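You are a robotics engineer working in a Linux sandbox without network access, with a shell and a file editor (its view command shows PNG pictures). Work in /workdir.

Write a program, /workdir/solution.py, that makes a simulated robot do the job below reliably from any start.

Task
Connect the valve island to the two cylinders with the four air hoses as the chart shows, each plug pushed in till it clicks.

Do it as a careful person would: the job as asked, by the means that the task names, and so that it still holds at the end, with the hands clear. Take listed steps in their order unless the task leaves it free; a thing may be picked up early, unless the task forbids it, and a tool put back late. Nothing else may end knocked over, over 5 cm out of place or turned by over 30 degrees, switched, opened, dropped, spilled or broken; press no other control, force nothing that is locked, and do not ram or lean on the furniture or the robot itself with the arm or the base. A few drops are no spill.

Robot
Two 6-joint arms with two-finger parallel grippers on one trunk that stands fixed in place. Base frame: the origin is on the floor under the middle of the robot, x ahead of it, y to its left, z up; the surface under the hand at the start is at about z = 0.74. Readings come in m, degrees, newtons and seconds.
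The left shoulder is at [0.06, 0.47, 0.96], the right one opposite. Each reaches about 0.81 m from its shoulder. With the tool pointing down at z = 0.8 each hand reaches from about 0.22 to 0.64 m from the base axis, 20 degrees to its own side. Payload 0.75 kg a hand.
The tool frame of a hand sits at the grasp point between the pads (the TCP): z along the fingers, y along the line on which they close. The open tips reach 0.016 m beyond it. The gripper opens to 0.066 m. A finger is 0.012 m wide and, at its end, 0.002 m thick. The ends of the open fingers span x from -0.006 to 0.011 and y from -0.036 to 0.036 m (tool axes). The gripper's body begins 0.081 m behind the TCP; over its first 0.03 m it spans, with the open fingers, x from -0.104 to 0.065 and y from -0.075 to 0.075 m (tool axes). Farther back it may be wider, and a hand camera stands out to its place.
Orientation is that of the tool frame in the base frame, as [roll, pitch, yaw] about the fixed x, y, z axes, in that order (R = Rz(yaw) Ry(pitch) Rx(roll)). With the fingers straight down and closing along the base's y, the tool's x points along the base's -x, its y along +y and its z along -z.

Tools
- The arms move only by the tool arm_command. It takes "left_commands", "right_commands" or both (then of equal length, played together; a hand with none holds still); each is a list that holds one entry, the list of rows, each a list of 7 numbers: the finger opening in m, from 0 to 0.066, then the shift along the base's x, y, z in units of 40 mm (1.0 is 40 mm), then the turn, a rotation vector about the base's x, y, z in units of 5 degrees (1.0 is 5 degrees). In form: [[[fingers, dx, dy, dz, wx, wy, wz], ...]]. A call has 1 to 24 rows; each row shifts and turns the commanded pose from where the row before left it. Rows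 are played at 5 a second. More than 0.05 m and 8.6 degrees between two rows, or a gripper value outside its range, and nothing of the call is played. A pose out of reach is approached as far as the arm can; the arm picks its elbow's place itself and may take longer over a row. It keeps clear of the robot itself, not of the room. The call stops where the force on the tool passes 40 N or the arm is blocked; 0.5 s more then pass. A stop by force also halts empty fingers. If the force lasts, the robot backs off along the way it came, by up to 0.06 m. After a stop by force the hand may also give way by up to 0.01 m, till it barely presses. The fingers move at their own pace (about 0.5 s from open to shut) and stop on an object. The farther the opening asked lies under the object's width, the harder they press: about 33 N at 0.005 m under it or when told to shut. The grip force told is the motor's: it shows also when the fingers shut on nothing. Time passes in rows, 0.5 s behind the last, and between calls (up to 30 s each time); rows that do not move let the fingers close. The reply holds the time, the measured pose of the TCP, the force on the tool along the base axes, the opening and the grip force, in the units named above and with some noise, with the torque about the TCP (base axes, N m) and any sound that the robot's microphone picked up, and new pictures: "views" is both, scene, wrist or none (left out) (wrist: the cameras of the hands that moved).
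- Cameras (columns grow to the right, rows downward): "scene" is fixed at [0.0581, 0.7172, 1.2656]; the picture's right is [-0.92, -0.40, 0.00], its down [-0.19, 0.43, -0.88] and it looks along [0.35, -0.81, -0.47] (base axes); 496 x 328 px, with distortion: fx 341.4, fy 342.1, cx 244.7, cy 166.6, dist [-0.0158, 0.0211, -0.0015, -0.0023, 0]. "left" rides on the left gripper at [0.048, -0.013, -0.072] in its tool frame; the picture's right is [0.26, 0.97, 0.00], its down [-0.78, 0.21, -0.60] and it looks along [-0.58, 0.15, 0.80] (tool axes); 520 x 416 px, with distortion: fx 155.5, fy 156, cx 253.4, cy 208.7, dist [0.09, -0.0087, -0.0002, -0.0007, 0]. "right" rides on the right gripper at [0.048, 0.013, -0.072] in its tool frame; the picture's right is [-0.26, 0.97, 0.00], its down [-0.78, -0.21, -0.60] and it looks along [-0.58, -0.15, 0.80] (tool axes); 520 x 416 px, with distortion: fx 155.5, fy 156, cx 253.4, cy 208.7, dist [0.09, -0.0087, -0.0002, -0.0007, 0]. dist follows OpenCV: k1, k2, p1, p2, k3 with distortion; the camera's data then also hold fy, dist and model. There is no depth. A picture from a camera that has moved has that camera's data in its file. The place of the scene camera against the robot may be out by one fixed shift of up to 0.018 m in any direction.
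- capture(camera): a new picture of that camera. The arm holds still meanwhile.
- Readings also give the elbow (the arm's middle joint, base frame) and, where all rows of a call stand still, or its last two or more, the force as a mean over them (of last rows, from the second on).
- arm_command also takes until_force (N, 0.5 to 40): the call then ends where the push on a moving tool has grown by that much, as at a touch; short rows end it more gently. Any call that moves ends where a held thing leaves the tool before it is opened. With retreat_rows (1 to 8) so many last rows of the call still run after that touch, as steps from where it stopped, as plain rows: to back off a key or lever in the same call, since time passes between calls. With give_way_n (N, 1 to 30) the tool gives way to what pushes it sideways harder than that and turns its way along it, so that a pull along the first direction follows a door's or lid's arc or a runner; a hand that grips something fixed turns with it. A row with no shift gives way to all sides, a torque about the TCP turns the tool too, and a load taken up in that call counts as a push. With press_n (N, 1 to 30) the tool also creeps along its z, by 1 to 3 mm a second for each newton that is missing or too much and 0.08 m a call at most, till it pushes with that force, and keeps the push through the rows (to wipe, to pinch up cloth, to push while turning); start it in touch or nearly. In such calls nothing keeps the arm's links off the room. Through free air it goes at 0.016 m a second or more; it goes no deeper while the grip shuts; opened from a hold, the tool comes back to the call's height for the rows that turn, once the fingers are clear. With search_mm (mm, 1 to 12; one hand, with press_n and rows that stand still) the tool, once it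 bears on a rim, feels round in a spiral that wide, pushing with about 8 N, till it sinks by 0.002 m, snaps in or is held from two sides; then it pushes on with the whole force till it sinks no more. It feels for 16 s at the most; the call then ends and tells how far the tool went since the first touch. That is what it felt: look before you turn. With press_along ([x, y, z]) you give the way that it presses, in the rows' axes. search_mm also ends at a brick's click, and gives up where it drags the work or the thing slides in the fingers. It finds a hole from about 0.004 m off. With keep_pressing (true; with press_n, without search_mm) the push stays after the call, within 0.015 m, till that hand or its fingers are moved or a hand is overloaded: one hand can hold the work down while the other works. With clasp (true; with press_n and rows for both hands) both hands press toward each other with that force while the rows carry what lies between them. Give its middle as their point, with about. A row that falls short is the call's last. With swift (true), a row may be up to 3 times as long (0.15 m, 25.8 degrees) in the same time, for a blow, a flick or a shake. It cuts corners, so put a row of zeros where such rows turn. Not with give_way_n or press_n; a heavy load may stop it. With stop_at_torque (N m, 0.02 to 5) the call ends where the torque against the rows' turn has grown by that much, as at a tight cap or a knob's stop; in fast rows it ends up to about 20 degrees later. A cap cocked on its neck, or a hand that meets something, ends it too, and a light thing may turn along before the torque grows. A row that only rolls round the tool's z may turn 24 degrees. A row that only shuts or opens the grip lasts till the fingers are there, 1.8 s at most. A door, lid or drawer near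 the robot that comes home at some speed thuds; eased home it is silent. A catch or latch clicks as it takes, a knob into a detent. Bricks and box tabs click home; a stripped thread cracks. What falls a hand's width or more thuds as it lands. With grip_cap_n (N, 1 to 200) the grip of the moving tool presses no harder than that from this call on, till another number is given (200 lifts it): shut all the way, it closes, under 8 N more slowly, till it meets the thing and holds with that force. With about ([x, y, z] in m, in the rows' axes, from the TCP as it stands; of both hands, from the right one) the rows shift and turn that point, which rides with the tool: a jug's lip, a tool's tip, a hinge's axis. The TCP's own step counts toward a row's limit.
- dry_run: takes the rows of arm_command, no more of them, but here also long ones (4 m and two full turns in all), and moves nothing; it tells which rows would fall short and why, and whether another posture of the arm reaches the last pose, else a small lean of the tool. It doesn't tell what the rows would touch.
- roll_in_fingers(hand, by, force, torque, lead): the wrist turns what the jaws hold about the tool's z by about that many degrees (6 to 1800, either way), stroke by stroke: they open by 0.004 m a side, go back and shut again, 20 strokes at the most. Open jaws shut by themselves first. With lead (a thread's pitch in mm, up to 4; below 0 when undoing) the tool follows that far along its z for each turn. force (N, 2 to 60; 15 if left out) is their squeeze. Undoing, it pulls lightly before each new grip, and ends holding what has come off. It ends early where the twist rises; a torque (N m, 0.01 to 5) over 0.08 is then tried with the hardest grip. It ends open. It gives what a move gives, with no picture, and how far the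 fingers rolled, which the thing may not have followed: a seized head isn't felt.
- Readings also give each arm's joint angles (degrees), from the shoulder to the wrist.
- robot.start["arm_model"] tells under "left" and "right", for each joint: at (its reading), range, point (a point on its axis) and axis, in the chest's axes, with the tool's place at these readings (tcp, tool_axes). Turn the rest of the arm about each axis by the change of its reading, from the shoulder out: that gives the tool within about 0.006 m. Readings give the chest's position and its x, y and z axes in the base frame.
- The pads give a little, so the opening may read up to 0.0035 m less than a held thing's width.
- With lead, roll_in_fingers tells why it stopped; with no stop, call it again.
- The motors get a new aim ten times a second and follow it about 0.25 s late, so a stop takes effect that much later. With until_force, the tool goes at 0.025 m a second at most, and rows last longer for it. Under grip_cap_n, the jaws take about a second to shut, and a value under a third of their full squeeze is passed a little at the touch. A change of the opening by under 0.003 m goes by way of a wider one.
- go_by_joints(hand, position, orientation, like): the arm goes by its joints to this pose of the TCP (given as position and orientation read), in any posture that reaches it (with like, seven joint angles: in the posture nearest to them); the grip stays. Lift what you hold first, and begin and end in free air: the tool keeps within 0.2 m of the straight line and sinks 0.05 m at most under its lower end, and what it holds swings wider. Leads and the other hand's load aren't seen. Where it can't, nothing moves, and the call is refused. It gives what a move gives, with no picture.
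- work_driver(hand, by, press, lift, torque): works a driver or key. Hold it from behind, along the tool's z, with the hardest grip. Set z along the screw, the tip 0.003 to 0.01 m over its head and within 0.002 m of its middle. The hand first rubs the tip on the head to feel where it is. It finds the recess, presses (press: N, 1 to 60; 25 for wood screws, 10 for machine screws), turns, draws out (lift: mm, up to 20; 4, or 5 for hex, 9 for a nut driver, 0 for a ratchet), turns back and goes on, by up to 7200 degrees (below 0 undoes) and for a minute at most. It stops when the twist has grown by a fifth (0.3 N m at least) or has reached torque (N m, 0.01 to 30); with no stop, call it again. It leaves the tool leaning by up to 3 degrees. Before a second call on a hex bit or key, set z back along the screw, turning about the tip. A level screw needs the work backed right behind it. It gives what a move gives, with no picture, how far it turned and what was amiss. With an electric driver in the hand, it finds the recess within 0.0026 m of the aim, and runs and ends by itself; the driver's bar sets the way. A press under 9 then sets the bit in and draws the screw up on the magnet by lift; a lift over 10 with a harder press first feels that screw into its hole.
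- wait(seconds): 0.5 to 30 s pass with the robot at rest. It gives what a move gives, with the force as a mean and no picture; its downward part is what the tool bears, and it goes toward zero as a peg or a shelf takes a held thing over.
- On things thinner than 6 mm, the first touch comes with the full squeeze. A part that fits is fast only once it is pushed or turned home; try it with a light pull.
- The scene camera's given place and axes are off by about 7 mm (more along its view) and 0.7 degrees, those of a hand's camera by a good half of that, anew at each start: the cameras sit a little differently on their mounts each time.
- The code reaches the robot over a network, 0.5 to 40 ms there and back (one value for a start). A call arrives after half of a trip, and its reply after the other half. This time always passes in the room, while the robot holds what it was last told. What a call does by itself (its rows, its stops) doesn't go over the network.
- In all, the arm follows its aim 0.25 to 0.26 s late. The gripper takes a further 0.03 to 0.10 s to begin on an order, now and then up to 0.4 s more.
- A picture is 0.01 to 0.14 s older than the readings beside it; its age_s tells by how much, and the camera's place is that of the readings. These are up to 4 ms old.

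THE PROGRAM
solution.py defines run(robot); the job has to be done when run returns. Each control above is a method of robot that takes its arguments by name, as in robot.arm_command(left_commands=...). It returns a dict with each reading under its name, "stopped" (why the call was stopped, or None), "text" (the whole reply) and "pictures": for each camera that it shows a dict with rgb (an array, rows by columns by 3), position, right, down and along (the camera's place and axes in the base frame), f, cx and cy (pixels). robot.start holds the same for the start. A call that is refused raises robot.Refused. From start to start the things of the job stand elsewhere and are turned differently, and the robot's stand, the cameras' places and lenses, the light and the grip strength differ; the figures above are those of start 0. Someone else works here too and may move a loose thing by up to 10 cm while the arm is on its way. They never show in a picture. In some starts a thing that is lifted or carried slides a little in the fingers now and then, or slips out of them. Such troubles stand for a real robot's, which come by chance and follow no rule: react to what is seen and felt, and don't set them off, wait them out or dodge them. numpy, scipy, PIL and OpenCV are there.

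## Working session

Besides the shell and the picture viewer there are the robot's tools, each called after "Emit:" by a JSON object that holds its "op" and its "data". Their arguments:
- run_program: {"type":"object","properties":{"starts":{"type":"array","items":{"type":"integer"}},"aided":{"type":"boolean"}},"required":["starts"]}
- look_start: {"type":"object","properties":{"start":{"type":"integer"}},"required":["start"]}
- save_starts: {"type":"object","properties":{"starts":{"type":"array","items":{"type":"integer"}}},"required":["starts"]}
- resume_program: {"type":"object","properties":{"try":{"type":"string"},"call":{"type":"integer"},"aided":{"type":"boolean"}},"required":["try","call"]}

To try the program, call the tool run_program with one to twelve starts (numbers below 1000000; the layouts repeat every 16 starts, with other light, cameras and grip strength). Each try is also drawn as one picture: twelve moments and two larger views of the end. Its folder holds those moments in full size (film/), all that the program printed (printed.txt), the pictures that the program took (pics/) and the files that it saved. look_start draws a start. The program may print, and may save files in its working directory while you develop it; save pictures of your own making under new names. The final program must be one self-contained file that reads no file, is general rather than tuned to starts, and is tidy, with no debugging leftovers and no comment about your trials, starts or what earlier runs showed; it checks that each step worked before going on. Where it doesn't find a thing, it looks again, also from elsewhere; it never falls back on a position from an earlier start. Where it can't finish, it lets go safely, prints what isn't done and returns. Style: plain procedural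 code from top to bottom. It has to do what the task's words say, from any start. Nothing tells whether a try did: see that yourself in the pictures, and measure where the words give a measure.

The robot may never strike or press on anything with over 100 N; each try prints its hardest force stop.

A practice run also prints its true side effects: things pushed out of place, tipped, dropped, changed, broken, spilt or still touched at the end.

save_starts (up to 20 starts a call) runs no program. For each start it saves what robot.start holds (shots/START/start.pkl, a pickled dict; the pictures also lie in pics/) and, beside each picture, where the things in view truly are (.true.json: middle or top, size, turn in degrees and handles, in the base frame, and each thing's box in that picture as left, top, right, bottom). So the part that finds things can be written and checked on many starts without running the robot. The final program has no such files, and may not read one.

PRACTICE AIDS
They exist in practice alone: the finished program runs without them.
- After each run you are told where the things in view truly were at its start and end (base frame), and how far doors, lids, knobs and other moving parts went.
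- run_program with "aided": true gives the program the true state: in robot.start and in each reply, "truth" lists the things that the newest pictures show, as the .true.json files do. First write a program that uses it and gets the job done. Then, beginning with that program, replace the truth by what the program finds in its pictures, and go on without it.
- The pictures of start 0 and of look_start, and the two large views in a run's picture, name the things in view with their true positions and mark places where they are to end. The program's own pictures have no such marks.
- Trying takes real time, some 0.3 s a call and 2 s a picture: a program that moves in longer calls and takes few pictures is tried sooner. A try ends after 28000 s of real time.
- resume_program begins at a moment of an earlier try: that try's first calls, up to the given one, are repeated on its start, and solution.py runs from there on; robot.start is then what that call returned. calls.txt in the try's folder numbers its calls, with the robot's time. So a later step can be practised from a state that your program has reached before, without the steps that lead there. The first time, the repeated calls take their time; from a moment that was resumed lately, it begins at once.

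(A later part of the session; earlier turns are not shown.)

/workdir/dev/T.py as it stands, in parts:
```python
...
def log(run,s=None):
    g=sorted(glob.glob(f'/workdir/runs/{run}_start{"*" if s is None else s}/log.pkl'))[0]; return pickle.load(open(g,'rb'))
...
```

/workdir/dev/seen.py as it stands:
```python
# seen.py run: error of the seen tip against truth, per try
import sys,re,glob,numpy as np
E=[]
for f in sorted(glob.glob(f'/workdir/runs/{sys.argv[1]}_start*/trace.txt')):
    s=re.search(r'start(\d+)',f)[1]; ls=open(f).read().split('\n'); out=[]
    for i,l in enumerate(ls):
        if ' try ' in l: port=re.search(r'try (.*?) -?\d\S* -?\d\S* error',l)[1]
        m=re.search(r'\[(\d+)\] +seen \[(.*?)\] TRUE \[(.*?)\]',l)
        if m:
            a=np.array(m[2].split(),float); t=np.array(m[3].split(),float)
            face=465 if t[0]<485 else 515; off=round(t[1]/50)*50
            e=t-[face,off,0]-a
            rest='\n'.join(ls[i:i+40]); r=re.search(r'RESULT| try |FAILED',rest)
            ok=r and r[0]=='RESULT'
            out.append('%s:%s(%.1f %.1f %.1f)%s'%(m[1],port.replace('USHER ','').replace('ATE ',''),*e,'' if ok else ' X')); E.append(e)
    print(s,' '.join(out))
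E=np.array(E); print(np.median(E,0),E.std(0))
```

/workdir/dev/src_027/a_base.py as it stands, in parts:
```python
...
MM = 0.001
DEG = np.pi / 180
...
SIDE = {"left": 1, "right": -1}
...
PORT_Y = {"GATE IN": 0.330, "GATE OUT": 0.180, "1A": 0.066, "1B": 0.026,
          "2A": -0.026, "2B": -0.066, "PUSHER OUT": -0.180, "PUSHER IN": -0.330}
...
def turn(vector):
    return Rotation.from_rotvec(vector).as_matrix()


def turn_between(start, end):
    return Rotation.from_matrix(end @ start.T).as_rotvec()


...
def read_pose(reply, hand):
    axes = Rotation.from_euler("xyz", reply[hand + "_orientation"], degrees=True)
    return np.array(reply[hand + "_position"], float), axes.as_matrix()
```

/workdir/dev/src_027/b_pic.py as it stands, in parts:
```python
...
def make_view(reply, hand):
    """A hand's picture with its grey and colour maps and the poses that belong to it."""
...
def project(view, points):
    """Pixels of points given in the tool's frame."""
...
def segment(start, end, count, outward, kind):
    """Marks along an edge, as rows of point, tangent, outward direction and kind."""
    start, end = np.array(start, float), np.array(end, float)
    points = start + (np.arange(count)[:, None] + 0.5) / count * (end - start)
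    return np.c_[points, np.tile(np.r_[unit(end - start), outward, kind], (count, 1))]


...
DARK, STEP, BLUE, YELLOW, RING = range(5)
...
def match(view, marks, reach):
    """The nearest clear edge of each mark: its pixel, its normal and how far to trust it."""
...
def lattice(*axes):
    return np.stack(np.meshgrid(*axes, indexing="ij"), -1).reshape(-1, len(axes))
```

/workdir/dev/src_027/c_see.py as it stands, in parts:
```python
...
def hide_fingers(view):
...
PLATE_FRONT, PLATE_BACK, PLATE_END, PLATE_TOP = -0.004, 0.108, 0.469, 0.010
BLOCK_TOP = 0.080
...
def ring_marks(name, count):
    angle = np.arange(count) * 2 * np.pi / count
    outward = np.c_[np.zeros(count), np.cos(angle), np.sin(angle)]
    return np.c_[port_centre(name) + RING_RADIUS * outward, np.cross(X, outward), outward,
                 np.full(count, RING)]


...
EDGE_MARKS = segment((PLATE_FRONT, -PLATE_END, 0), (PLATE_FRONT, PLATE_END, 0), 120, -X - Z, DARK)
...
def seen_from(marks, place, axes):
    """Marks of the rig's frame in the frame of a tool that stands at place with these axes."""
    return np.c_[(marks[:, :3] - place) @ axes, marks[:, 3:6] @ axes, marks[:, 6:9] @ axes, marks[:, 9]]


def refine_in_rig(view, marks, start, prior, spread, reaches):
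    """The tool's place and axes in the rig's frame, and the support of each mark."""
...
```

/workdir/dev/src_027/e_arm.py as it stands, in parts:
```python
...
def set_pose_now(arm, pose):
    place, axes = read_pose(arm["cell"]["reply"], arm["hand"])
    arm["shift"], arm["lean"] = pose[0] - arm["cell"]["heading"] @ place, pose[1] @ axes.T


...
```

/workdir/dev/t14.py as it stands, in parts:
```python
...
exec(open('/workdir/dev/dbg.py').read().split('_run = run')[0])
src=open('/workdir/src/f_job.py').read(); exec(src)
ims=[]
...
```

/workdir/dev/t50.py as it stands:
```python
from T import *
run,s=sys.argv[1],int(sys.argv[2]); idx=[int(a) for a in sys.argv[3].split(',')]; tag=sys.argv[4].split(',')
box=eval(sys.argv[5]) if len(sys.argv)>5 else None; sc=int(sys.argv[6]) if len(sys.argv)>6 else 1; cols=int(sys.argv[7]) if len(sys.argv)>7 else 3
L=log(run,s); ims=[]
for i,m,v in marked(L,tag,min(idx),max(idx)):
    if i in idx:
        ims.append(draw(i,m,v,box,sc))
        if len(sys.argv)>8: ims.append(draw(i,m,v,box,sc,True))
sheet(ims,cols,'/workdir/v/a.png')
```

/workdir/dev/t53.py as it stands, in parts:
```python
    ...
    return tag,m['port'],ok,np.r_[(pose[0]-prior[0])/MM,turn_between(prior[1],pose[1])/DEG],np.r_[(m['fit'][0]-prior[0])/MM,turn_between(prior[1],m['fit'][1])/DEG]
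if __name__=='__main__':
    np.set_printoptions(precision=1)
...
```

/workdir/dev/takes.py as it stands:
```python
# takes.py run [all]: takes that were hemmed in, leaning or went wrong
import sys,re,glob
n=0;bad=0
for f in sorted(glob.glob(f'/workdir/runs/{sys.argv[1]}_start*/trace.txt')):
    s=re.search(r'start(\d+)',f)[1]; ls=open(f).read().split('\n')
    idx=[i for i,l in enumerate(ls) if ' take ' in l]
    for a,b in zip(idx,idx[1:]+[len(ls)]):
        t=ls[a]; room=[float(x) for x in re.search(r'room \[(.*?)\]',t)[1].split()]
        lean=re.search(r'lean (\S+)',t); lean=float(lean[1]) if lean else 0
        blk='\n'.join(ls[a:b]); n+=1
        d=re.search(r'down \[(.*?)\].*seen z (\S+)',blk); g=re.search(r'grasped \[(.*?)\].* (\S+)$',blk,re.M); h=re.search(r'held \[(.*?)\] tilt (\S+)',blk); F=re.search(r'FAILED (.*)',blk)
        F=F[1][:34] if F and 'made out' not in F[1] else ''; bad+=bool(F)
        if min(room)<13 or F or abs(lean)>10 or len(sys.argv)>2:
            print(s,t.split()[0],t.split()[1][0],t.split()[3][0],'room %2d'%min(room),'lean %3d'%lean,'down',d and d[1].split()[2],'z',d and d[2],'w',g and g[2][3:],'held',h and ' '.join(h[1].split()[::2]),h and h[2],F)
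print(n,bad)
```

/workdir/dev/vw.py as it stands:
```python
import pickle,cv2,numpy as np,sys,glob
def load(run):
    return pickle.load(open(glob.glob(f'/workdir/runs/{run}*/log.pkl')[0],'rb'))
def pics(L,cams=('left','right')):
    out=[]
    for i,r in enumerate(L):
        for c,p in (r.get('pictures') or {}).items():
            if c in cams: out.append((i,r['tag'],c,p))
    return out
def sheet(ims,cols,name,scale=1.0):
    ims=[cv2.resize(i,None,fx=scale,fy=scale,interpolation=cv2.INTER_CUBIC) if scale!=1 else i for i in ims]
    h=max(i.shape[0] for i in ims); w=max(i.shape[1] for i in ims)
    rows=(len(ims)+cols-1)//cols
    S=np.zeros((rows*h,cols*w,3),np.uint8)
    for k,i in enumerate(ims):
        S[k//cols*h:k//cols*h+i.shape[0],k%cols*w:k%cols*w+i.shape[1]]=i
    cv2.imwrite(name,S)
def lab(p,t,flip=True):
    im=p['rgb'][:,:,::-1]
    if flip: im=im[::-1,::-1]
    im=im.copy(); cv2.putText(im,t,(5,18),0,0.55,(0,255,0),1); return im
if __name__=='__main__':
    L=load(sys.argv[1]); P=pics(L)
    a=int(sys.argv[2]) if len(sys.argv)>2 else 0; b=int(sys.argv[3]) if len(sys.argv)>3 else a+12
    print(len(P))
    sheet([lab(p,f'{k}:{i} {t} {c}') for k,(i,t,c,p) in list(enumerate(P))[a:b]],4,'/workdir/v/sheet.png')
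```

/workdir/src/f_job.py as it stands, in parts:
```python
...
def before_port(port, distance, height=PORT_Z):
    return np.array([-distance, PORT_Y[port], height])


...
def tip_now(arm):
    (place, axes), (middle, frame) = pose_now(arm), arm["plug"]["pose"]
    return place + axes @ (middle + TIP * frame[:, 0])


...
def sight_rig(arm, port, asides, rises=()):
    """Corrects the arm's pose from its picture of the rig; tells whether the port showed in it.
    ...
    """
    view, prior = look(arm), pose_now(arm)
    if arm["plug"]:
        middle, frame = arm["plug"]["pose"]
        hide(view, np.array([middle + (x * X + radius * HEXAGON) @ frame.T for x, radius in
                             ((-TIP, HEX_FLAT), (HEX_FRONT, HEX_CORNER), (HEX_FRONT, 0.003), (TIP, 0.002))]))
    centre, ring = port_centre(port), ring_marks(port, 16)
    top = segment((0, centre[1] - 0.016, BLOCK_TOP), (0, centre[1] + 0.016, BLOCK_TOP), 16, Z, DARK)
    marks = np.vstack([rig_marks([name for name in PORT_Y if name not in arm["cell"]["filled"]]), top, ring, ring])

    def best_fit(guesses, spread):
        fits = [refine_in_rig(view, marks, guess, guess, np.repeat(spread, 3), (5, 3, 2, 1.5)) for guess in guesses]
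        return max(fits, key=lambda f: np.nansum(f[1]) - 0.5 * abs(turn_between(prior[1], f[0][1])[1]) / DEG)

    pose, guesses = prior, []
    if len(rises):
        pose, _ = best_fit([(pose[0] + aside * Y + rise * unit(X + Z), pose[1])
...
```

Emit:
{"op": "run_program", "data": {"starts": [42,46,47,41,48,56,60,61], "aided": true}}

```text
start 42: the program ran to its end; ended at 1102 s after 779 calls; force stops 0; side effects: none; picture: runs/028_start42/film.png
truly, at the start (base frame, m): blue hose middle [0.447, -0.05, 0.744]; hose plug middle [0.444, 0.24, 0.748], turned 0.0 degrees; hose plug middle [0.449, -0.34, 0.748], turned -180.0 degrees; yellow hose middle [0.482, 0.174, 0.744]; hose plug middle [0.479, 0.464, 0.748], turned 1.0 degrees; hose plug middle [0.486, -0.116, 0.748], turned -179.0 degrees; blue hose middle [0.35, 0.02, 0.745]; hose plug middle [0.262, 0.289, 0.748], turned 33.0 degrees; hose plug middle [0.371, -0.267, 0.748], turned -178.0 degrees; yellow hose middle [0.337, 0.092, 0.744]; hose plug middle [0.367, 0.381, 0.748], turned -6.0 degrees; hose plug middle [0.311, -0.197, 0.748], turned 175.0 degrees
truly, at the end (base frame, m): blue hose middle [0.365, -0.004, 0.76]; hose plug middle [0.505, 0.116, 0.788], turned -90.0 degrees; hose plug middle [0.505, -0.13, 0.788], turned -90.0 degrees; yellow hose middle [0.397, 0.188, 0.761]; hose plug middle [0.505, 0.38, 0.788], turned -90.0 degrees; blue hose middle [0.361, 0.126, 0.763]; hose plug middle [0.505, 0.23, 0.788], turned -92.0 degrees; yellow hose middle [0.382, -0.104, 0.767]; hose plug middle [0.505, -0.28, 0.788], turned -90.0 degrees
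Setback: the fingers missed the plug
Setback: the fingers missed the plug
Setback: the plug slipped out of the fingers
Setback: the plug slipped out of the fingers
Setback: the plug slipped out of the fingers
All eight plugs have clicked in.
calls 719 real 1783 s

start 46: the program ran to its end; ended at 985 s after 664 calls; force stops 1, the hardest at 40 N; side effects: none; picture: runs/028_start46/film.png
truly, at the start (base frame, m): blue hose middle [0.397, -0.151, 0.747]; hose plug middle [0.434, 0.137, 0.748], turned -3.0 degrees; hose plug middle [0.373, -0.44, 0.748], turned 177.0 degrees; yellow hose middle [0.372, -0.03, 0.744]; hose plug middle [0.419, 0.256, 0.748], turned -5.0 degrees; hose plug middle [0.342, -0.317, 0.748], turned -178.0 degrees; blue hose middle [0.382, -0.167, 0.745]; hose plug middle [0.371, 0.121, 0.748], turned -6.0 degrees; hose plug middle [0.411, -0.456, 0.748], turned -179.0 degrees; yellow hose middle [0.27, -0.12, 0.744]; hose plug middle [0.263, 0.17, 0.748], turned 2.0 degrees; hose plug middle [0.278, -0.41, 0.748], turned -178.0 degrees; air line chart middle [0.72, -0.071, 0.898], turned -94.0 degrees
truly, at the end (base frame, m): blue hose middle [0.331, -0.202, 0.747]; hose plug middle [0.437, 0.022, 0.749], turned -66.0 degrees; hose plug middle [0.332, -0.487, 0.748], turned -178.0 degrees; yellow hose middle [0.323, 0.01, 0.752]; hose plug middle [0.346, 0.283, 0.749], turned -10.0 degrees; hose plug middle [0.455, -0.166, 0.788], turned -90.0 degrees; blue hose middle [0.316, 0.077, 0.752]; hose plug middle [0.455, -0.126, 0.788], turned -90.0 degrees; yellow hose middle [0.278, -0.24, 0.754]; hose plug middle [0.454, -0.074, 0.788], turned -89.0 degrees; hose plug middle [0.28, -0.501, 0.748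], turned -159.0 degrees
Setback: a plug was no longer where it had been seen
Setback: the plug slipped out of the fingers
Setback: the plug slipped out of the fingers
Setback: the fingers missed the plug
Setback: the plug sat badly in the fingers
Setback: the fingers missed the plug
Setback: the fingers missed the plug
Setback: the fingers missed the plug
Setback: a plug was no longer where it had been seen
Setback: a plug was no longer where it had been seen
Not connected: GATE IN, GATE OUT, 1A, PUSHER OUT, PUSHER IN
calls 591 real 1479 s

start 47: the program ran to its end; ended at 763 s after 553 calls; force stops 0; side effects: none; picture: runs/028_start47/film.png
truly, at the start (base frame, m): blue hose middle [0.4, -0.089, 0.744]; hose plug middle [0.399, 0.201, 0.748], turned 0.0 degrees; hose plug middle [0.402, -0.38, 0.748], turned -180.0 degrees; yellow hose middle [0.368, 0.074, 0.744]; hose plug middle [0.399, 0.362, 0.748], turned -6.0 degrees; hose plug middle [0.337, -0.214, 0.748], turned 174.0 degrees; blue hose middle [0.281, -0.083, 0.744]; hose plug middle [0.282, 0.207, 0.748], turned 0.0 degrees; hose plug middle [0.282, -0.373, 0.748], turned -179.0 degrees; yellow hose middle [0.284, 0.105, 0.746]; hose plug middle [0.238, 0.383, 0.748], turned -1.0 degrees; hose plug middle [0.434, -0.127, 0.748], turned -132.0 degrees
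truly, at the end (base frame, m): blue hose middle [0.316, -0.07, 0.761]; hose plug middle [0.455, 0.066, 0.788], turned -90.0 degrees; hose plug middle [0.455, -0.18, 0.788], turned -89.0 degrees; yellow hose middle [0.335, -0.136, 0.77]; hose plug middle [0.455, 0.026, 0.787], turned -90.0 degrees; hose plug middle [0.455, -0.33, 0.788], turned -90.0 degrees; blue hose middle [0.312, 0.076, 0.762]; hose plug middle [0.455, 0.18, 0.788], turned -91.0 degrees; hose plug middle [0.455, -0.026, 0.788], turned -90.0 degrees; yellow hose middle [0.344, 0.131, 0.768]; hose plug middle [0.455, 0.33, 0.788], turned -89.0 degrees; hose plug middle [0.455, -0.066, 0.788], turned -90.0 degrees
Setback: the plug slipped out of the fingers
Setback: the plug sat badly in the fingers
All eight plugs have clicked in.
calls 481 real 1342 s

start 41: the program ran to its end; ended at 723 s after 491 calls; force stops 0; side effects: none; picture: runs/028_start41/film.png
truly, at the start (base frame, m): blue hose middle [0.456, -0.017, 0.745]; hose plug middle [0.501, 0.268, 0.748], turned 1.0 degrees; hose plug middle [0.393, -0.3, 0.748], turned 169.0 degrees; yellow hose middle [0.423, 0.16, 0.745]; hose plug middle [0.479, 0.444, 0.748], turned -7.0 degrees; hose plug middle [0.383, -0.127, 0.748], turned 179.0 degrees; blue hose middle [0.426, 0.048, 0.746]; hose plug middle [0.442, 0.337, 0.748], turned -5.0 degrees; hose plug middle [0.441, -0.241, 0.748], turned -180.0 degrees; yellow hose middle [0.309, 0.097, 0.744]; hose plug middle [0.3, 0.387, 0.748], turned 2.0 degrees; hose plug middle [0.318, -0.193, 0.748], turned -178.0 degrees
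truly, at the end (base frame, m): blue hose middle [0.367, -0.017, 0.761]; hose plug middle [0.505, 0.116, 0.788], turned -90.0 degrees; hose plug middle [0.505, -0.13, 0.788], turned -89.0 degrees; yellow hose middle [0.394, 0.18, 0.766]; hose plug middle [0.505, 0.38, 0.788], turned -90.0 degrees; hose plug middle [0.505, -0.016, 0.788], turned -90.0 degrees; blue hose middle [0.362, 0.131, 0.762]; hose plug middle [0.505, 0.23, 0.788], turned -91.0 degrees; hose plug middle [0.505, 0.024, 0.788], turned -90.0 degrees; yellow hose middle [0.381, -0.102, 0.77]; hose plug middle [0.505, 0.076, 0.788], turned -90.0 degrees; hose plug middle [0.505, -0.28, 0.788], turned -90.0 degrees
Setback: the plug sat badly in the fingers
Setback: the plug sat badly in the fingers
All eight plugs have clicked in.
calls 448 real 1215 s

start 48: the program ran to its end; ended at 835 s after 602 calls; force stops 0; side effects: none; picture: runs/028_start48/film.png
truly, at the start (base frame, m): blue hose middle [0.417, -0.058, 0.744]; hose plug middle [0.418, 0.232, 0.748], turned 0.0 degrees; hose plug middle [0.417, -0.348, 0.748], turned 180.0 degrees; yellow hose middle [0.346, 0.045, 0.748]; hose plug middle [0.324, 0.318, 0.748], turned 20.0 degrees; hose plug middle [0.222, -0.194, 0.748], turned 133.0 degrees; blue hose middle [0.355, -0.09, 0.746]; hose plug middle [0.286, 0.19, 0.748], turned 21.0 degrees; hose plug middle [0.37, -0.377, 0.748], turned 171.0 degrees; yellow hose middle [0.301, -0.003, 0.744]; hose plug middle [0.384, 0.274, 0.748], turned -14.0 degrees; hose plug middle [0.26, -0.285, 0.748], turned -177.0 degrees
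truly, at the end (base frame, m): blue hose middle [0.316, -0.059, 0.76]; hose plug middle [0.455, 0.066, 0.788], turned -90.0 degrees; yellow hose middle [0.333, -0.146, 0.767]; hose plug middle [0.455, 0.026, 0.788], turned -90.0 degrees; hose plug middle [0.455, -0.33, 0.788], turned -91.0 degrees; blue hose middle [0.315, 0.101, 0.764]; hose plug middle [0.455, 0.18, 0.788], turned -91.0 degrees; hose plug middle [0.455, -0.026, 0.788], turned -93.0 degrees; yellow hose middle [0.345, 0.118, 0.769]; hose plug middle [0.455, 0.329, 0.788], turned -89.0 degrees
Setback: the fingers missed the plug
Setback: the plug sat badly in the fingers
All eight plugs have clicked in.
calls 515 real 1451 s

start 56: the program ran to its end; ended at 733 s after 529 calls; force stops 0; side effects: none; picture: runs/028_start56/film.png
truly, at the start (base frame, m): blue hose middle [0.412, 0.061, 0.746]; hose plug middle [0.377, 0.348, 0.748], turned 10.0 degrees; hose plug middle [0.424, -0.228, 0.748], turned 179.0 degrees; yellow hose middle [0.382, 0.085, 0.745]; hose plug middle [0.412, 0.372, 0.748], turned 0.0 degrees; hose plug middle [0.309, -0.196, 0.748], turned 163.0 degrees; blue hose middle [0.348, 0.124, 0.746]; hose plug middle [0.317, 0.412, 0.748], turned 6.0 degrees; hose plug middle [0.384, -0.164, 0.748], turned -171.0 degrees; yellow hose middle [0.248, 0.021, 0.744]; hose plug middle [0.231, 0.311, 0.748], turned 3.0 degrees; hose plug middle [0.265, -0.268, 0.748], turned -177.0 degrees
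truly, at the end (base frame, m): blue hose middle [0.345, 0.033, 0.761]; hose plug middle [0.455, 0.117, 0.788], turned -92.0 degrees; hose plug middle [0.455, -0.13, 0.788], turned -89.0 degrees; yellow hose middle [0.344, 0.173, 0.764]; hose plug middle [0.455, 0.38, 0.788], turned -89.0 degrees; hose plug middle [0.455, -0.016, 0.788], turned -90.0 degrees; blue hose middle [0.311, 0.129, 0.762]; hose plug middle [0.455, 0.23, 0.788], turned 54.0 degrees; hose plug middle [0.454, 0.024, 0.788], turned -88.0 degrees; yellow hose middle [0.333, -0.102, 0.764]; hose plug middle [0.455, 0.076, 0.788], turned -90.0 degrees; hose plug middle [0.455, -0.28, 0.788], turned -90.0 degrees
Setback: the plug sat badly in the fingers
All eight plugs have clicked in.
calls 467 real 1215 s

start 60: the program ran to its end; ended at 876 s after 624 calls; force stops 0; side effects: none; picture: runs/028_start60/film.png
truly, at the start (base frame, m): blue hose middle [0.416, 0.0, 0.744]; hose plug middle [0.399, 0.29, 0.748], turned 3.0 degrees; hose plug middle [0.434, -0.289, 0.748], turned -177.0 degrees; yellow hose middle [0.341, -0.084, 0.745]; hose plug middle [0.28, 0.199, 0.748], turned 13.0 degrees; hose plug middle [0.399, -0.366, 0.748], turned -164.0 degrees; blue hose middle [0.348, 0.01, 0.745]; hose plug middle [0.305, 0.296, 0.748], turned 19.0 degrees; hose plug middle [0.372, -0.277, 0.755], turned 176.0 degrees; yellow hose middle [0.248, 0.02, 0.744]; hose plug middle [0.234, 0.31, 0.748], turned 3.0 degrees; hose plug middle [0.263, -0.27, 0.748], turned -177.0 degrees
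truly, at the end (base frame, m): blue hose middle [0.317, -0.051, 0.761]; hose plug middle [0.455, 0.066, 0.788], turned -91.0 degrees; hose plug middle [0.455, -0.18, 0.788], turned -89.0 degrees; yellow hose middle [0.344, -0.124, 0.772]; hose plug middle [0.455, 0.026, 0.788], turned -91.0 degrees; hose plug middle [0.455, -0.33, 0.788], turned -90.0 degrees; blue hose middle [0.337, 0.026, 0.767]; hose plug middle [0.455, 0.18, 0.788], turned -90.0 degrees; hose plug middle [0.455, -0.026, 0.788], turned -90.0 degrees; yellow hose middle [0.343, 0.128, 0.768]; hose plug middle [0.455, 0.33, 0.788], turned -90.0 degrees; hose plug middle [0.455, -0.066, 0.788], turned -90.0 degrees
Setback: the plug sat badly in the fingers
Setback: the plug sat badly in the fingers
All eight plugs have clicked in.
calls 555 real 1637 s

start 61: the program ran to its end; ended at 694 s after 492 calls; force stops 1, the hardest at 40 N; side effects: none; picture: runs/028_start61/film.png
truly, at the start (base frame, m): blue hose middle [0.459, -0.063, 0.745]; hose plug middle [0.403, 0.219, 0.748], turned 24.0 degrees; hose plug middle [0.475, -0.352, 0.748], turned -177.0 degrees; yellow hose middle [0.439, 0.039, 0.744]; hose plug middle [0.459, 0.329, 0.748], turned -2.0 degrees; hose plug middle [0.427, -0.251, 0.748], turned 178.0 degrees; blue hose middle [0.38, -0.095, 0.744]; hose plug middle [0.329, 0.191, 0.748], turned 10.0 degrees; hose plug middle [0.43, -0.38, 0.748], turned -170.0 degrees; yellow hose middle [0.307, -0.015, 0.744]; hose plug middle [0.303, 0.275, 0.748], turned 1.0 degrees; hose plug middle [0.311, -0.305, 0.748], turned -179.0 degrees
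truly, at the end (base frame, m): blue hose middle [0.395, -0.072, 0.76]; hose plug middle [0.505, 0.016, 0.788], turned -92.0 degrees; hose plug middle [0.505, -0.23, 0.788], turned -90.0 degrees; yellow hose middle [0.394, 0.074, 0.763]; hose plug middle [0.505, 0.28, 0.788], turned -90.0 degrees; hose plug middle [0.505, -0.116, 0.788], turned -90.0 degrees; blue hose middle [0.362, 0.026, 0.762]; hose plug middle [0.505, 0.13, 0.788], turned -90.0 degrees; hose plug middle [0.505, -0.076, 0.788], turned -90.0 degrees; yellow hose middle [0.382, -0.202, 0.764]; hose plug middle [0.505, -0.024, 0.788], turned -90.0 degrees; hose plug middle [0.505, -0.38, 0.788], turned -90.0 degrees
All eight plugs have clicked in.
calls 448 real 1166 s
```

```bash
cd /workdir; python dev/takes.py 028; python dev/seen.py 028
```

```text
41 [90] r b room 13 lean   0 down 6.6 z 11.1 w 163 held -0.4 15.4 13.1 the plug sat badly in the fingers
41 [231] l b room 30 lean  25 down 0.5 z 13.4 w 144 held -2.2 17.5 15.5 the plug sat badly in the fingers
42 [98] r b room  8 lean   0 down 12.9 z 10.9 w  held None None the fingers missed the plug
42 [121] r b room  9 lean   0 down 12.7 z 10.9 w  held None None the fingers missed the plug
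42 [142] r b room  8 lean   0 down -0. z 10.9 w 045 held None None 
42 [235] r y room 30 lean  15 down 0.8 z 8.8 w 157 held -2.4 14.4 18.5 
42 [312] l b room  8 lean   0 down -0.4 z 8.7 w 043 held None None 
42 [442] r b room 30 lean   0 down 0.3 z 10.3 w 146 held -4.2 9.5 13.4 the plug slipped out of the finger
42 [545] r y room 30 lean   0 down -0.1 z 11.2 w 167 held -2.7 10.5 15.1 the plug slipped out of the finger
42 [597] r y room 30 lean  15 down 2.4 z 7.9 w 162 held 1.7 13.1 29.8 
42 [633] l y room 30 lean   0 down -0.8 z 9.0 w 165 held 0.1 10. 12.1 the plug slipped out of the finger
46 [191] r y room 11 lean   0 down 0. z 8.2 w 044 held None None 
46 [286] l b room 30 lean   0 down 0.6 z 14.6 w 167 held -4. 13.4 16.8 the plug slipped out of the finger
46 [338] l b room 30 lean   0 down 0.8 z 14.5 w 165 held -3.5 13.5 24.7 the plug slipped out of the finger
46 [388] l b room  8 lean   3 down -2.8 z 14.2 w 048 held None None 
46 [412] l b room 30 lean   0 down 9.4 z 12.1 w  held None None the fingers missed the plug
46 [439] l b room 30 lean   0 down 8.4 z 13.2 w 147 held -8.5 15.7 17.5 the plug sat badly in the fingers
46 [485] l b room 30 lean   0 down 6.9 z 16.1 w  held None None the fingers missed the plug
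46 [514] l b room 30 lean   0 down 8.1 z 13.8 w  held None None the fingers missed the plug
46 [544] l b room 30 lean  12 down 6. z 11.2 w  held None None the fingers missed the plug
47 [95] r b room  8 lean   0 down 2.3 z 8.5 w 045 held None None 
47 [158] l y room 30 lean -20 down 0.4 z 9.7 w 154 held None None 
47 [317] r b room 30 lean   0 down 2.8 z 7.4 w 165 held None None the plug slipped out of the finger
47 [376] r y room 30 lean -16 down 2.4 z 8.0 w 151 held -1.9 15.6 10.6 the plug sat badly in the fingers
48 [4] r y room 30 lean -20 down 5.6 z 10.4 w 146 held None None 
48 [28] l y room  8 lean   0 down 12.7 z 5.6 w  held None None the fingers missed the plug
48 [50] l y room  8 lean   0 down -0. z 5.5 w 048 held None None 
48 [212] r y room  8 lean -12 down 2.6 z 12.7 w 048 held None None 
48 [239] r y room  8 lean   0 down 8. z 11.0 w 167 held 0.3 15. 9.0 the plug sat badly in the fingers
56 [30] l y room 30 lean -12 down 3.4 z 1.2 w 154 held -0.1 18.1 16.9 the plug sat badly in the fingers
56 [265] l b room  8 lean   0 down 4.9 z 3.3 w 045 held None None 
56 [325] l b room 30 lean -12 down -0.9 z 3.8 w 16 held -1.6 11.9 13.0 
60 [31] l y room 30 lean -12 down 2.8 z 5.6 w 147 held -2.3 15.4 15.8 the plug sat badly in the fingers
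60 [133] r b room  8 lean   0 down 0.2 z 8.6 w 046 held None None 
60 [155] r b room 10 lean   0 down 6.5 z 7.6 w 168 held 1.5 15. 11.3 the plug sat badly in the fingers
60 [194] r b room 11 lean   0 down -1.1 z 9.8 w 046 held None None 
60 [349] r b room 30 lean  17 down 3.3 z 5.7 w 147 held None None 
61 [205] r b room 30 lean  10 down 3.3 z 7.8 w 145 held None None 
61 [231] l b room  8 lean   0 down -0.2 z 12.0 w 044 held None None 
122 21
41 47:1B(1.6 -0.0 0.7) 147:2A(0.4 0.1 0.4) 209:2B(0.6 -0.5 1.0) 286:1A(4.5 2.6 -0.5) 322:GOUT(-0.3 -0.6 0.5) 359:POUT(0.2 0.1 1.0) 396:PIN(1.7 -0.3 -0.4) 433:GIN(1.8 0.0 0.2)
42 49:1B(1.8 0.1 -0.2) 185:2A(0.4 -0.5 0.1) 252:2B(-1.2 0.0 3.2) X 265:2B(-1.0 -0.4 2.6) 357:1A(-2.3 0.1 2.9) X 371:1A(-2.1 -0.1 2.8) 408:GOUT(-3.9 -0.5 3.6) X 422:GOUT(-4.5 -1.3 4.0) 459:POUT(-8.4 1.7 5.1) X 511:POUT(-4.5 -0.0 2.8) X 525:POUT(-4.5 -0.3 3.2) 562:PIN(-6.5 1.2 4.3) X 614:PIN(-2.3 0.4 2.1) 651:GIN(-6.0 -1.4 3.8) X 703:GIN(-1.3 -0.3 2.4)
46 60:1B(0.5 -0.3 1.1) 138:2A(1.2 -0.1 -0.4) 231:2B(1.7 0.1 -0.9) 304:1A(-10.1 -1.0 6.8) X 355:1A(-8.7 -7.2 7.1) X
47 49:1B(2.7 1.3 0.1) 137:2A(1.1 -0.6 1.0) 201:2B(0.3 -0.6 0.9) 262:1A(1.2 0.3 0.5) 297:GOUT(1.5 0.1 0.8) 356:POUT(-0.4 -0.1 1.2) 430:PIN(0.3 -0.3 1.0) 466:GIN(2.2 0.6 -1.1)
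48 95:1B(1.9 0.5 0.1) 159:2A(1.0 -1.7 1.0) 292:2B(1.1 -0.1 1.4) 352:1A(0.3 0.1 1.0) 390:GOUT(1.2 -0.2 0.6) 427:POUT(1.2 -1.0 0.7) 463:PIN(1.6 -0.1 -0.1) 500:GIN(0.4 0.0 1.1)
56 92:1B(-0.8 0.1 1.0) 156:2A(0.2 -0.8 0.7) 220:2B(0.1 -0.8 1.2) 306:1A(-0.5 0.5 0.8) 342:GOUT(-48.7 1.0 1.0) 378:POUT(1.6 -0.7 0.3) 414:PIN(2.4 -0.8 0.3) 452:GIN(-0.6 -0.2 1.8)
60 87:1B(0.7 1.1 1.1) 243:2A(1.1 0.4 0.8) X 256:2A(0.6 0.2 0.8) X 269:2A(0.7 -0.3 0.4) 331:2B(0.4 0.0 0.6) 392:1A(1.3 0.3 0.3) 429:GOUT(2.0 1.4 0.0) 465:POUT(-0.6 0.4 1.1) 503:PIN(1.7 0.3 0.3) 540:GIN(1.1 0.4 0.6)
61 48:1B(0.0 -0.5 1.0) 122:2A(0.7 0.1 1.3) 186:2B(0.6 -0.3 1.7) 272:1A(-1.6 0.0 1.8) X 285:1A(-1.8 -0.7 1.9) 323:GOUT(-0.2 0.4 0.9) 359:POUT(0.0 -0.5 1.1) 396:PIN(-0.2 0.1 1.1) 434:GIN(0.7 -0.6 -0.1)
[ 4.00000000e-01 -1.44328993e-15  1.00000000e+00] [6.29664487 1.09148296 1.54667256]
```

```bash
cd /workdir; cat > dev/t54.py <<'E'
# residuals per group of marks in the port views, with the fit made from rings, sides and the plate edge only
import sys,time,glob,re; sys.path.insert(0,'dev')
from T import *
D=pickle.load(open('dev/ports.pkl','rb'))
np.set_printoptions(precision=2)
for tag,r,m in D:
    if m['port']!='1B': continue
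    view=make_view(r,m['hand']); view['eye']=m['eye']; hide_fingers(view)
    G={'edge':EDGE_MARKS[::2],'foot':segment((0,-.09,PLATE_TOP),(0,.09,PLATE_TOP),30,Z,DARK),'top':segment((0,-.09,BLOCK_TOP),(0,.09,BLOCK_TOP),30,Z,DARK),
       'topS':segment((0,-.09,BLOCK_TOP),(0,.09,BLOCK_TOP),30,Z,STEP),
       'side':np.vstack([segment((0,k*.095,PLATE_TOP),(0,k*.095,BLOCK_TOP),10,k*Y,STEP) for k in (1,-1)]),'ring':np.vstack([ring_marks(n,16) for n in PORT_Y])}
    use=np.vstack([G['edge'],G['ring'],G['ring'],G['ring'],G['side']])
    pose,su=refine_in_rig(view,use,m['fit'],m['fit'],[0.02]*3+[0.08]*3,(3,2,1.5,1.5))
    out=[]
    for k,g in G.items():
        mk=seen_from(g,*pose); f,n,t=match(view,mk,2.5); res=((f-project(view,mk[:,:3]))*n).sum(1); ok=t>0.3
        out.append('%s %.2f(%d)'%(k,np.median(res[ok]) if ok.any() else np.nan,ok.sum()))
    print(tag[9:],(pose[0]-m['fit'][0])/MM,turn_between(m['fit'][1],pose[1])/DEG,*out)
E
python dev/t54.py; cd dev; python t50.py 028 42 441,459 rig "(180,100,320,260)" 5 4 1
```

```text
32 53 [ 0.06 -0.01  0.08] [-0.01  0.03  0.  ] edge -0.03(40) foot 0.14(29) top 0.07(19) topS 0.07(19) side -0.01(13) ring 0.00(67)
35 32 [0.14 0.03 0.13] [-0.    0.09  0.  ] edge 0.01(41) foot 0.15(25) top 0.05(20) topS 0.05(20) side 0.01(13) ring -0.13(55)
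39 32 [-0.11  0.05  0.32] [-0.04  0.04 -0.03] edge -0.02(41) foot 0.15(26) top 0.22(18) topS 0.22(18) side 0.01(14) ring 0.02(48)
40 26 [-0.    0.05  0.23] [-0.04  0.04 -0.01] edge -0.04(42) foot 0.09(30) top 0.26(19) topS 0.26(19) side -0.03(10) ring 0.04(71)
41 29 [ 0.09 -0.04  0.18] [-0.01  0.08  0.  ] edge 0.00(40) foot 0.12(28) top 0.14(19) topS 0.14(19) side 0.01(15) ring 0.03(47)
42 30 [0.03 0.06 0.06] [-0.02 -0.    0.  ] edge -0.03(38) foot 0.26(30) top 1.63(19) topS 1.63(19) side -0.14(10) ring 0.09(72)
44 29 [-0.11  0.1   0.34] [-0.05  0.05 -0.03] edge -0.00(39) foot 0.10(25) top 0.25(20) topS 0.25(20) side 0.04(10) ring 0.06(49)
44 73 [-0.13  0.03  0.25] [-0.01  0.   -0.01] edge -0.02(38) foot 0.19(24) top 0.18(20) topS 0.18(20) side -0.39(6) ring 0.09(48)
45 30 [-0.04  0.    0.18] [0.02 0.02 0.  ] edge -0.05(29) foot 0.04(26) top 0.17(22) topS 0.17(22) side 0.03(12) ring -0.01(81)
46 30 [-0.05  0.05 -0.37] [-0.02 -0.22 -0.04] edge -0.06(28) foot 0.19(29) top 1.54(19) topS 1.54(19) side -0.00(18) ring 0.09(65)
47 31 [ 0.08 -0.01  0.06] [0.   0.02 0.01] edge 0.00(41) foot 0.20(30) top 0.07(20) topS 0.07(20) side -0.20(8) ring -0.02(85)
```

View /workdir/v/a.png

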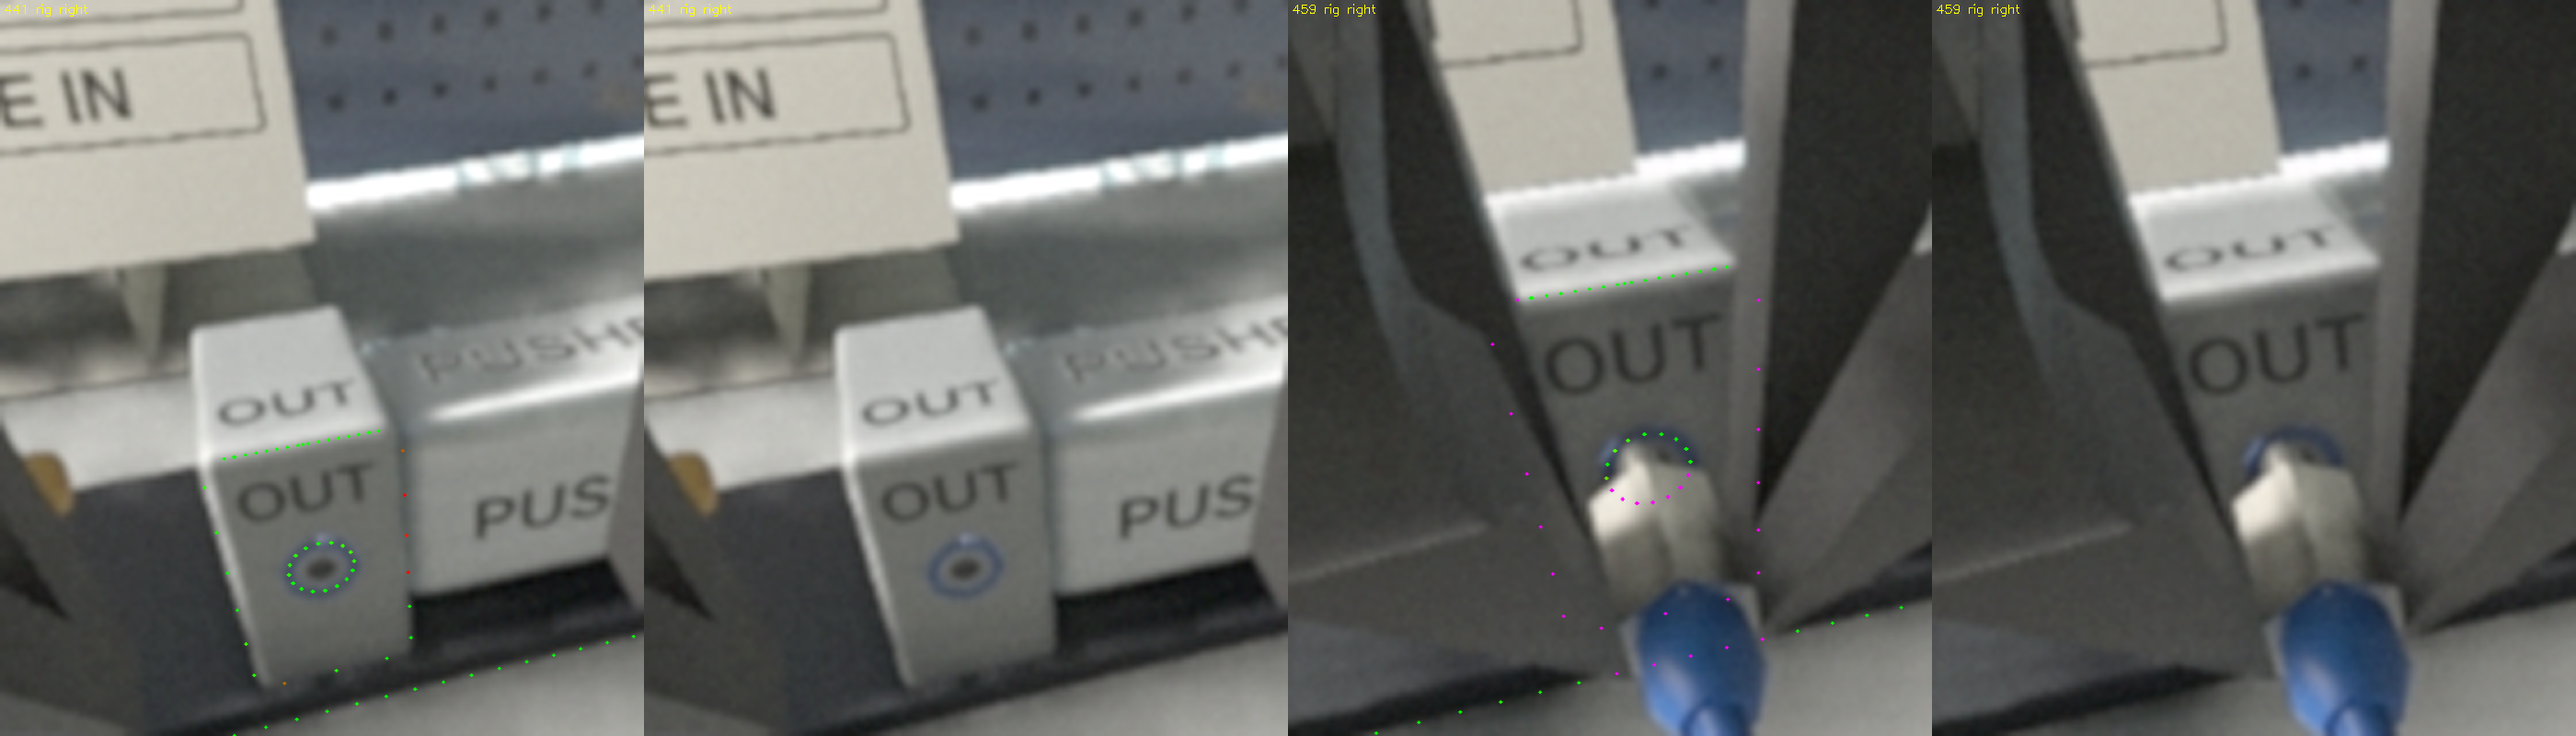

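```bash
cd /workdir; cat > dev/mk_chain.py <<'E'
# chains of port view, near views and the true tip
import sys,time,glob,re; sys.path.insert(0,'dev')
from T import *
C=[]
for f in sorted(glob.glob('runs/02[78]_start*')):
    L=pickle.load(open(f+'/log.pkl','rb')); tr=open(f+'/trace.txt').read()
    seen={int(m[1]):(np.array(m[2].split(),float),np.array(m[3].split(),float),float(m[4])) for m in re.finditer(r'\[(\d+)\] +seen \[(.*?)\] TRUE \[(.*?)\] yaw \S+ pitch (\S+)',tr)}
    last={}; first={}
    def slim(r,m):
        rr={k:v for k,v in r.items() if k not in('marks','text','truth','aims','sag')}; rr['pictures']={m['hand']:r['pictures'][m['hand']]}
        return rr,{k:v for k,v in m.items() if k not in('marks','support','plug')}
    for i,r in enumerate(L):
        for m in r['marks']:
            h=m['hand']
            if m['tag']=='rig' and m['guesses'] is None: last[h]={'port':slim(r,m)}; first.setdefault(h,last[h]['port'])
            elif m['tag']=='held': last[h]['held']=m['pose']; last[h]['heldview']=slim(r,m); last[h]['near']=[]
            elif m['tag']=='rig':
                last[h]['near']=last[h]['near']+[slim(r,m)]
                if i in seen:
                    a,t,p=seen[i]; face=465 if t[0]<485 else 515; t=t-[face,round(t[1]/50)*50,0]
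                    if abs(t-a)[1]<5 and abs(t-a)[0]<15: C.append(dict(last[h],tag=f[6:8]+'/'+f[14:]+' %d'%i,seen=a,true=t,pitch=p,first=first[h]))
pickle.dump(C,open('dev/chain.pkl','wb')); print(len(C))
E
python dev/mk_chain.py; ls -la dev/chain.pkl
cat > dev/t55.py <<'E'
import sys,time,glob,re; sys.path.insert(0,'dev')
import T
from T import *
from multiprocessing import Pool
C=pickle.load(open('dev/chain.pkl','rb'))
SRC=''.join(l for l in open('src/f_job.py') if not l.rstrip().endswith('#DBG'))
def setup(c,rm,cell=None):
    r,m=rm; h=m['hand']; p,a=read_pose(r,h)
    # heading from the lean is not logged: take it from the reading's yaw against the fit
    yaw=turn_between(a,m['now'][1])[2]
    cell={'reply':r,'heading':turn(yaw*Z),'filled':m['filled']}
    arm={'cell':cell,'hand':h,'eye':m['eye'],'plug':None,'side':SIDE[h]}; T.set_pose_now(arm,m['now']); return arm
def work(k):
    c=C[k]; arm=setup(c,c['port']); port=c['port'][1]['port']; extra=VAR.get('pre',lambda c,arm:None)(c,arm)
    T.set_pose_now(arm,c['port'][1]['fit']) if VAR.get('quick',1) else None
    e=np.arange(-20,21,4)*MM
    fit=c['port'][1]['fit']; now=c['port'][1]['now']
    T.set_pose_now(arm,now); d=fit[0]-now[0]+turn_between(now[1],fit[1])[[1,0,2]]*0
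    ok=T.sight_rig(arm,port,e[1:-1],e[1:-1])
    arm['plug']={'pose':c['held']}
    for r,m in c['near']:
        arm['cell']['reply']=r; ok=T.sight_rig(arm,port,m['guesses'])
    tip=(T.tip_now(arm)-before_port(port,0))/MM
    return c['true']-tip,ok,extra
def go(name,var,subs,ks=None):
    global VAR; VAR=var; s=SRC
    for a,b in subs: assert a in s,a; s=s.replace(a,b)
    exec(s,T.__dict__); ks=list(ks or range(len(C)))
    with Pool(2) as p: R=p.map(work,ks,2)
    E=np.array([r[0] for r in R]); bad=np.array([C[k]['tag'][3:5] in('42','46') for k in ks]); cyl=np.array([abs(PORT_Y[C[k]['port'][1]['port']])>0.1 for k in ks])
    pickle.dump(R,open('/tmp/r55%s.pkl'%name,'wb')); np.set_printoptions(precision=1)
    print(name,'fail',sum(not r[1] for r in R))
    for t,q in (('usual valve',~bad&~cyl),('usual cyl',~bad&cyl),('42/46 valve',bad&~cyl),('42/46 cyl',bad&cyl)):
        if q.any(): print('  %-12s n%3d x'%(t,q.sum()),np.percentile(E[q,0],[0,10,50,90,100]),'z',np.percentile(E[q,2],[0,10,50,90,100]))
    return R
if __name__=='__main__':
    go('v0',{},[])
    go('v1',{},[('''top, ring, ring])''','''ring, ring]); marks = marks[(np.abs(marks[:, 2] - BLOCK_TOP) > 1e-6) | (marks[:, 0] != 0)]''')])
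E
time python dev/t55.py
```

```text
144
-rw-r--r-- 1 agent agent 378890484 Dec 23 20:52 dev/chain.pkl
v0 fail 1
  usual valve  n 59 x [-2.8 -0.5  0.6  1.5  4.5] z [-0.5  0.2  0.8  1.6  2.3]
  usual cyl    n 51 x [-1.1 -0.3  0.6  1.9 18.8] z [-0.7  0.   0.6  1.4  3.6]
  42/46 valve  n 20 x [-10.1  -1.8   0.1   1.7   1.8] z [-0.9 -0.1  1.5  4.3  6.8]
  42/46 cyl    n 14 x [-8.4 -6.4 -4.2 -1.5 -0.3] z [1.7 2.1 3.4 4.6 5.1]
v1 fail 1
  usual valve  n 59 x [-0.3  0.2  0.8  2.   6.4] z [-1.7 -0.1  0.4  1.   1.8]
  usual cyl    n 51 x [-1.4 -0.5  0.7  2.5 18.8] z [-2.  -0.5  0.7  1.8  3.5]
  42/46 valve  n 20 x [-0.1  0.5  0.8  1.7  1.9] z [-0.9 -0.2  0.3  4.1  5.5]
  42/46 cyl    n 14 x [-2.3 -1.4 -0.1  0.9  2.5] z [-0.   0.2  1.1  2.   2.3]
real	2m38.039s
user	5m7.185s
sys	0m2.272s
```

```bash
cd /workdir; cat > dev/t56.py <<'E'
from t55 import *
import t55
NOTOP=('''top, ring, ring])''','''ring, ring]); marks = marks[(np.abs(marks[:, 2] - BLOCK_TOP) > 1e-6) | (marks[:, 0] != 0)]''')
SIDES=('''ring, ring]); marks''','''*[segment((0, centre[1] + k * 0.0198, 0.014), (0, centre[1] + k * 0.0198, 0.076), 10, k * Y, STEP) for k in (1, -1) if abs(centre[1]) > 0.1], ring, ring]); marks''')
NOP=('lattice([0, -3, 3], asides)','lattice([0], asides)')
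def worst(R):
    for k,r in enumerate(R):
        if np.abs(r[0]-[0.7,0,0.6])[[0,2]].max()>2.2 or not r[1]: print('    ',C[k]['tag'],C[k]['port'][1]['port'],r[0],r[1],'was',C[k]['true']-C[k]['seen'])
if __name__=='__main__':
    worst(go('v3',{},[NOTOP,NOP]))
    worst(go('v2',{},[NOTOP,NOP,SIDES]))
E
time PYTHONPATH=dev python dev/t56.py
```

```text
Traceback (most recent call last):
  File "/workdir/dev/t56.py", line 1, in <module>
    from t55 import *
  File "/workdir/dev/t55.py", line 2, in <module>
    import T
  File "/workdir/dev/T.py", line 3, in <module>
    from vw import sheet
  File "/workdir/dev/vw.py", line 1, in <module>
    import pickle,cv2,numpy as np,sys,glob
ModuleNotFoundError: No module named 'cv2'

real	0m0.036s
user	0m0.026s
sys	0m0.007s
```

```bash
cd /workdir; time python dev/t56.py
```

```text
v3 fail 1
  usual valve  n 59 x [-0.3  0.2  0.8  2.   2.7] z [-0.7 -0.1  0.5  1.1  1.8]
  usual cyl    n 51 x [-1.4 -0.5  0.5  1.7 18.8] z [-0.6  0.1  0.7  1.8  3.5]
  42/46 valve  n 20 x [-0.1  0.5  0.8  1.7  1.9] z [-0.9 -0.2  0.3  4.1  5.5]
  42/46 cyl    n 14 x [-2.3 -1.4 -0.1  0.9  2.5] z [-0.   0.2  1.1  2.   2.3]
     27/41 460 PUSHER OUT [ 0.4 -1.2  3.3] True was [-0.4 -1.1  3.6]
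     27/46 158 2A [-0.1 -1.3  5.5] True was [-0.1 -1.3  5.5]
     27/46 171 2A [ 1.  -0.7  4.1] True was [ 1.  -0.8  4.1]
     27/46 188 2A [ 1.2 -1.   4.2] True was [ 1.2 -1.   4.2]
     28/42 408 GATE OUT [-1.8 -0.4  2.3] True was [-3.9 -0.5  3.6]
     28/42 459 PUSHER OUT [-2.3  1.5  2.1] True was [-8.4  1.7  5.1]
     28/47 466 GATE IN [18.8 -4.5  3.5] False was [ 2.2  0.6 -1.1]
v2 fail 1
  usual valve  n 59 x [-0.3  0.2  0.8  2.   2.7] z [-0.7 -0.1  0.5  1.1  1.8]
  usual cyl    n 51 x [-1.3 -0.4  0.7  1.8 18.8] z [-0.6  0.   0.7  1.5  3.5]
  42/46 valve  n 20 x [-0.1  0.5  0.8  1.7  1.9] z [-0.9 -0.2  0.3  4.1  5.5]
  42/46 cyl    n 14 x [-2.2 -1.5 -0.4  0.7  2.4] z [0.1 0.4 1.1 2.  2.2]
     27/41 460 PUSHER OUT [ 0.5 -1.1  3.3] True was [-0.4 -1.1  3.6]
     27/46 158 2A [-0.1 -1.3  5.5] True was [-0.1 -1.3  5.5]
     27/46 171 2A [ 1.  -0.7  4.1] True was [ 1.  -0.8  4.1]
     27/46 188 2A [ 1.2 -1.   4.2] True was [ 1.2 -1.   4.2]
     28/42 408 GATE OUT [-1.6 -0.4  2.2] True was [-3.9 -0.5  3.6]
     28/42 459 PUSHER OUT [-2.2  1.5  2.1] True was [-8.4  1.7  5.1]
     28/47 466 GATE IN [18.8 -4.5  3.5] False was [ 2.2  0.6 -1.1]
real	2m5.887s
user	4m4.473s
sys	0m2.624s
```

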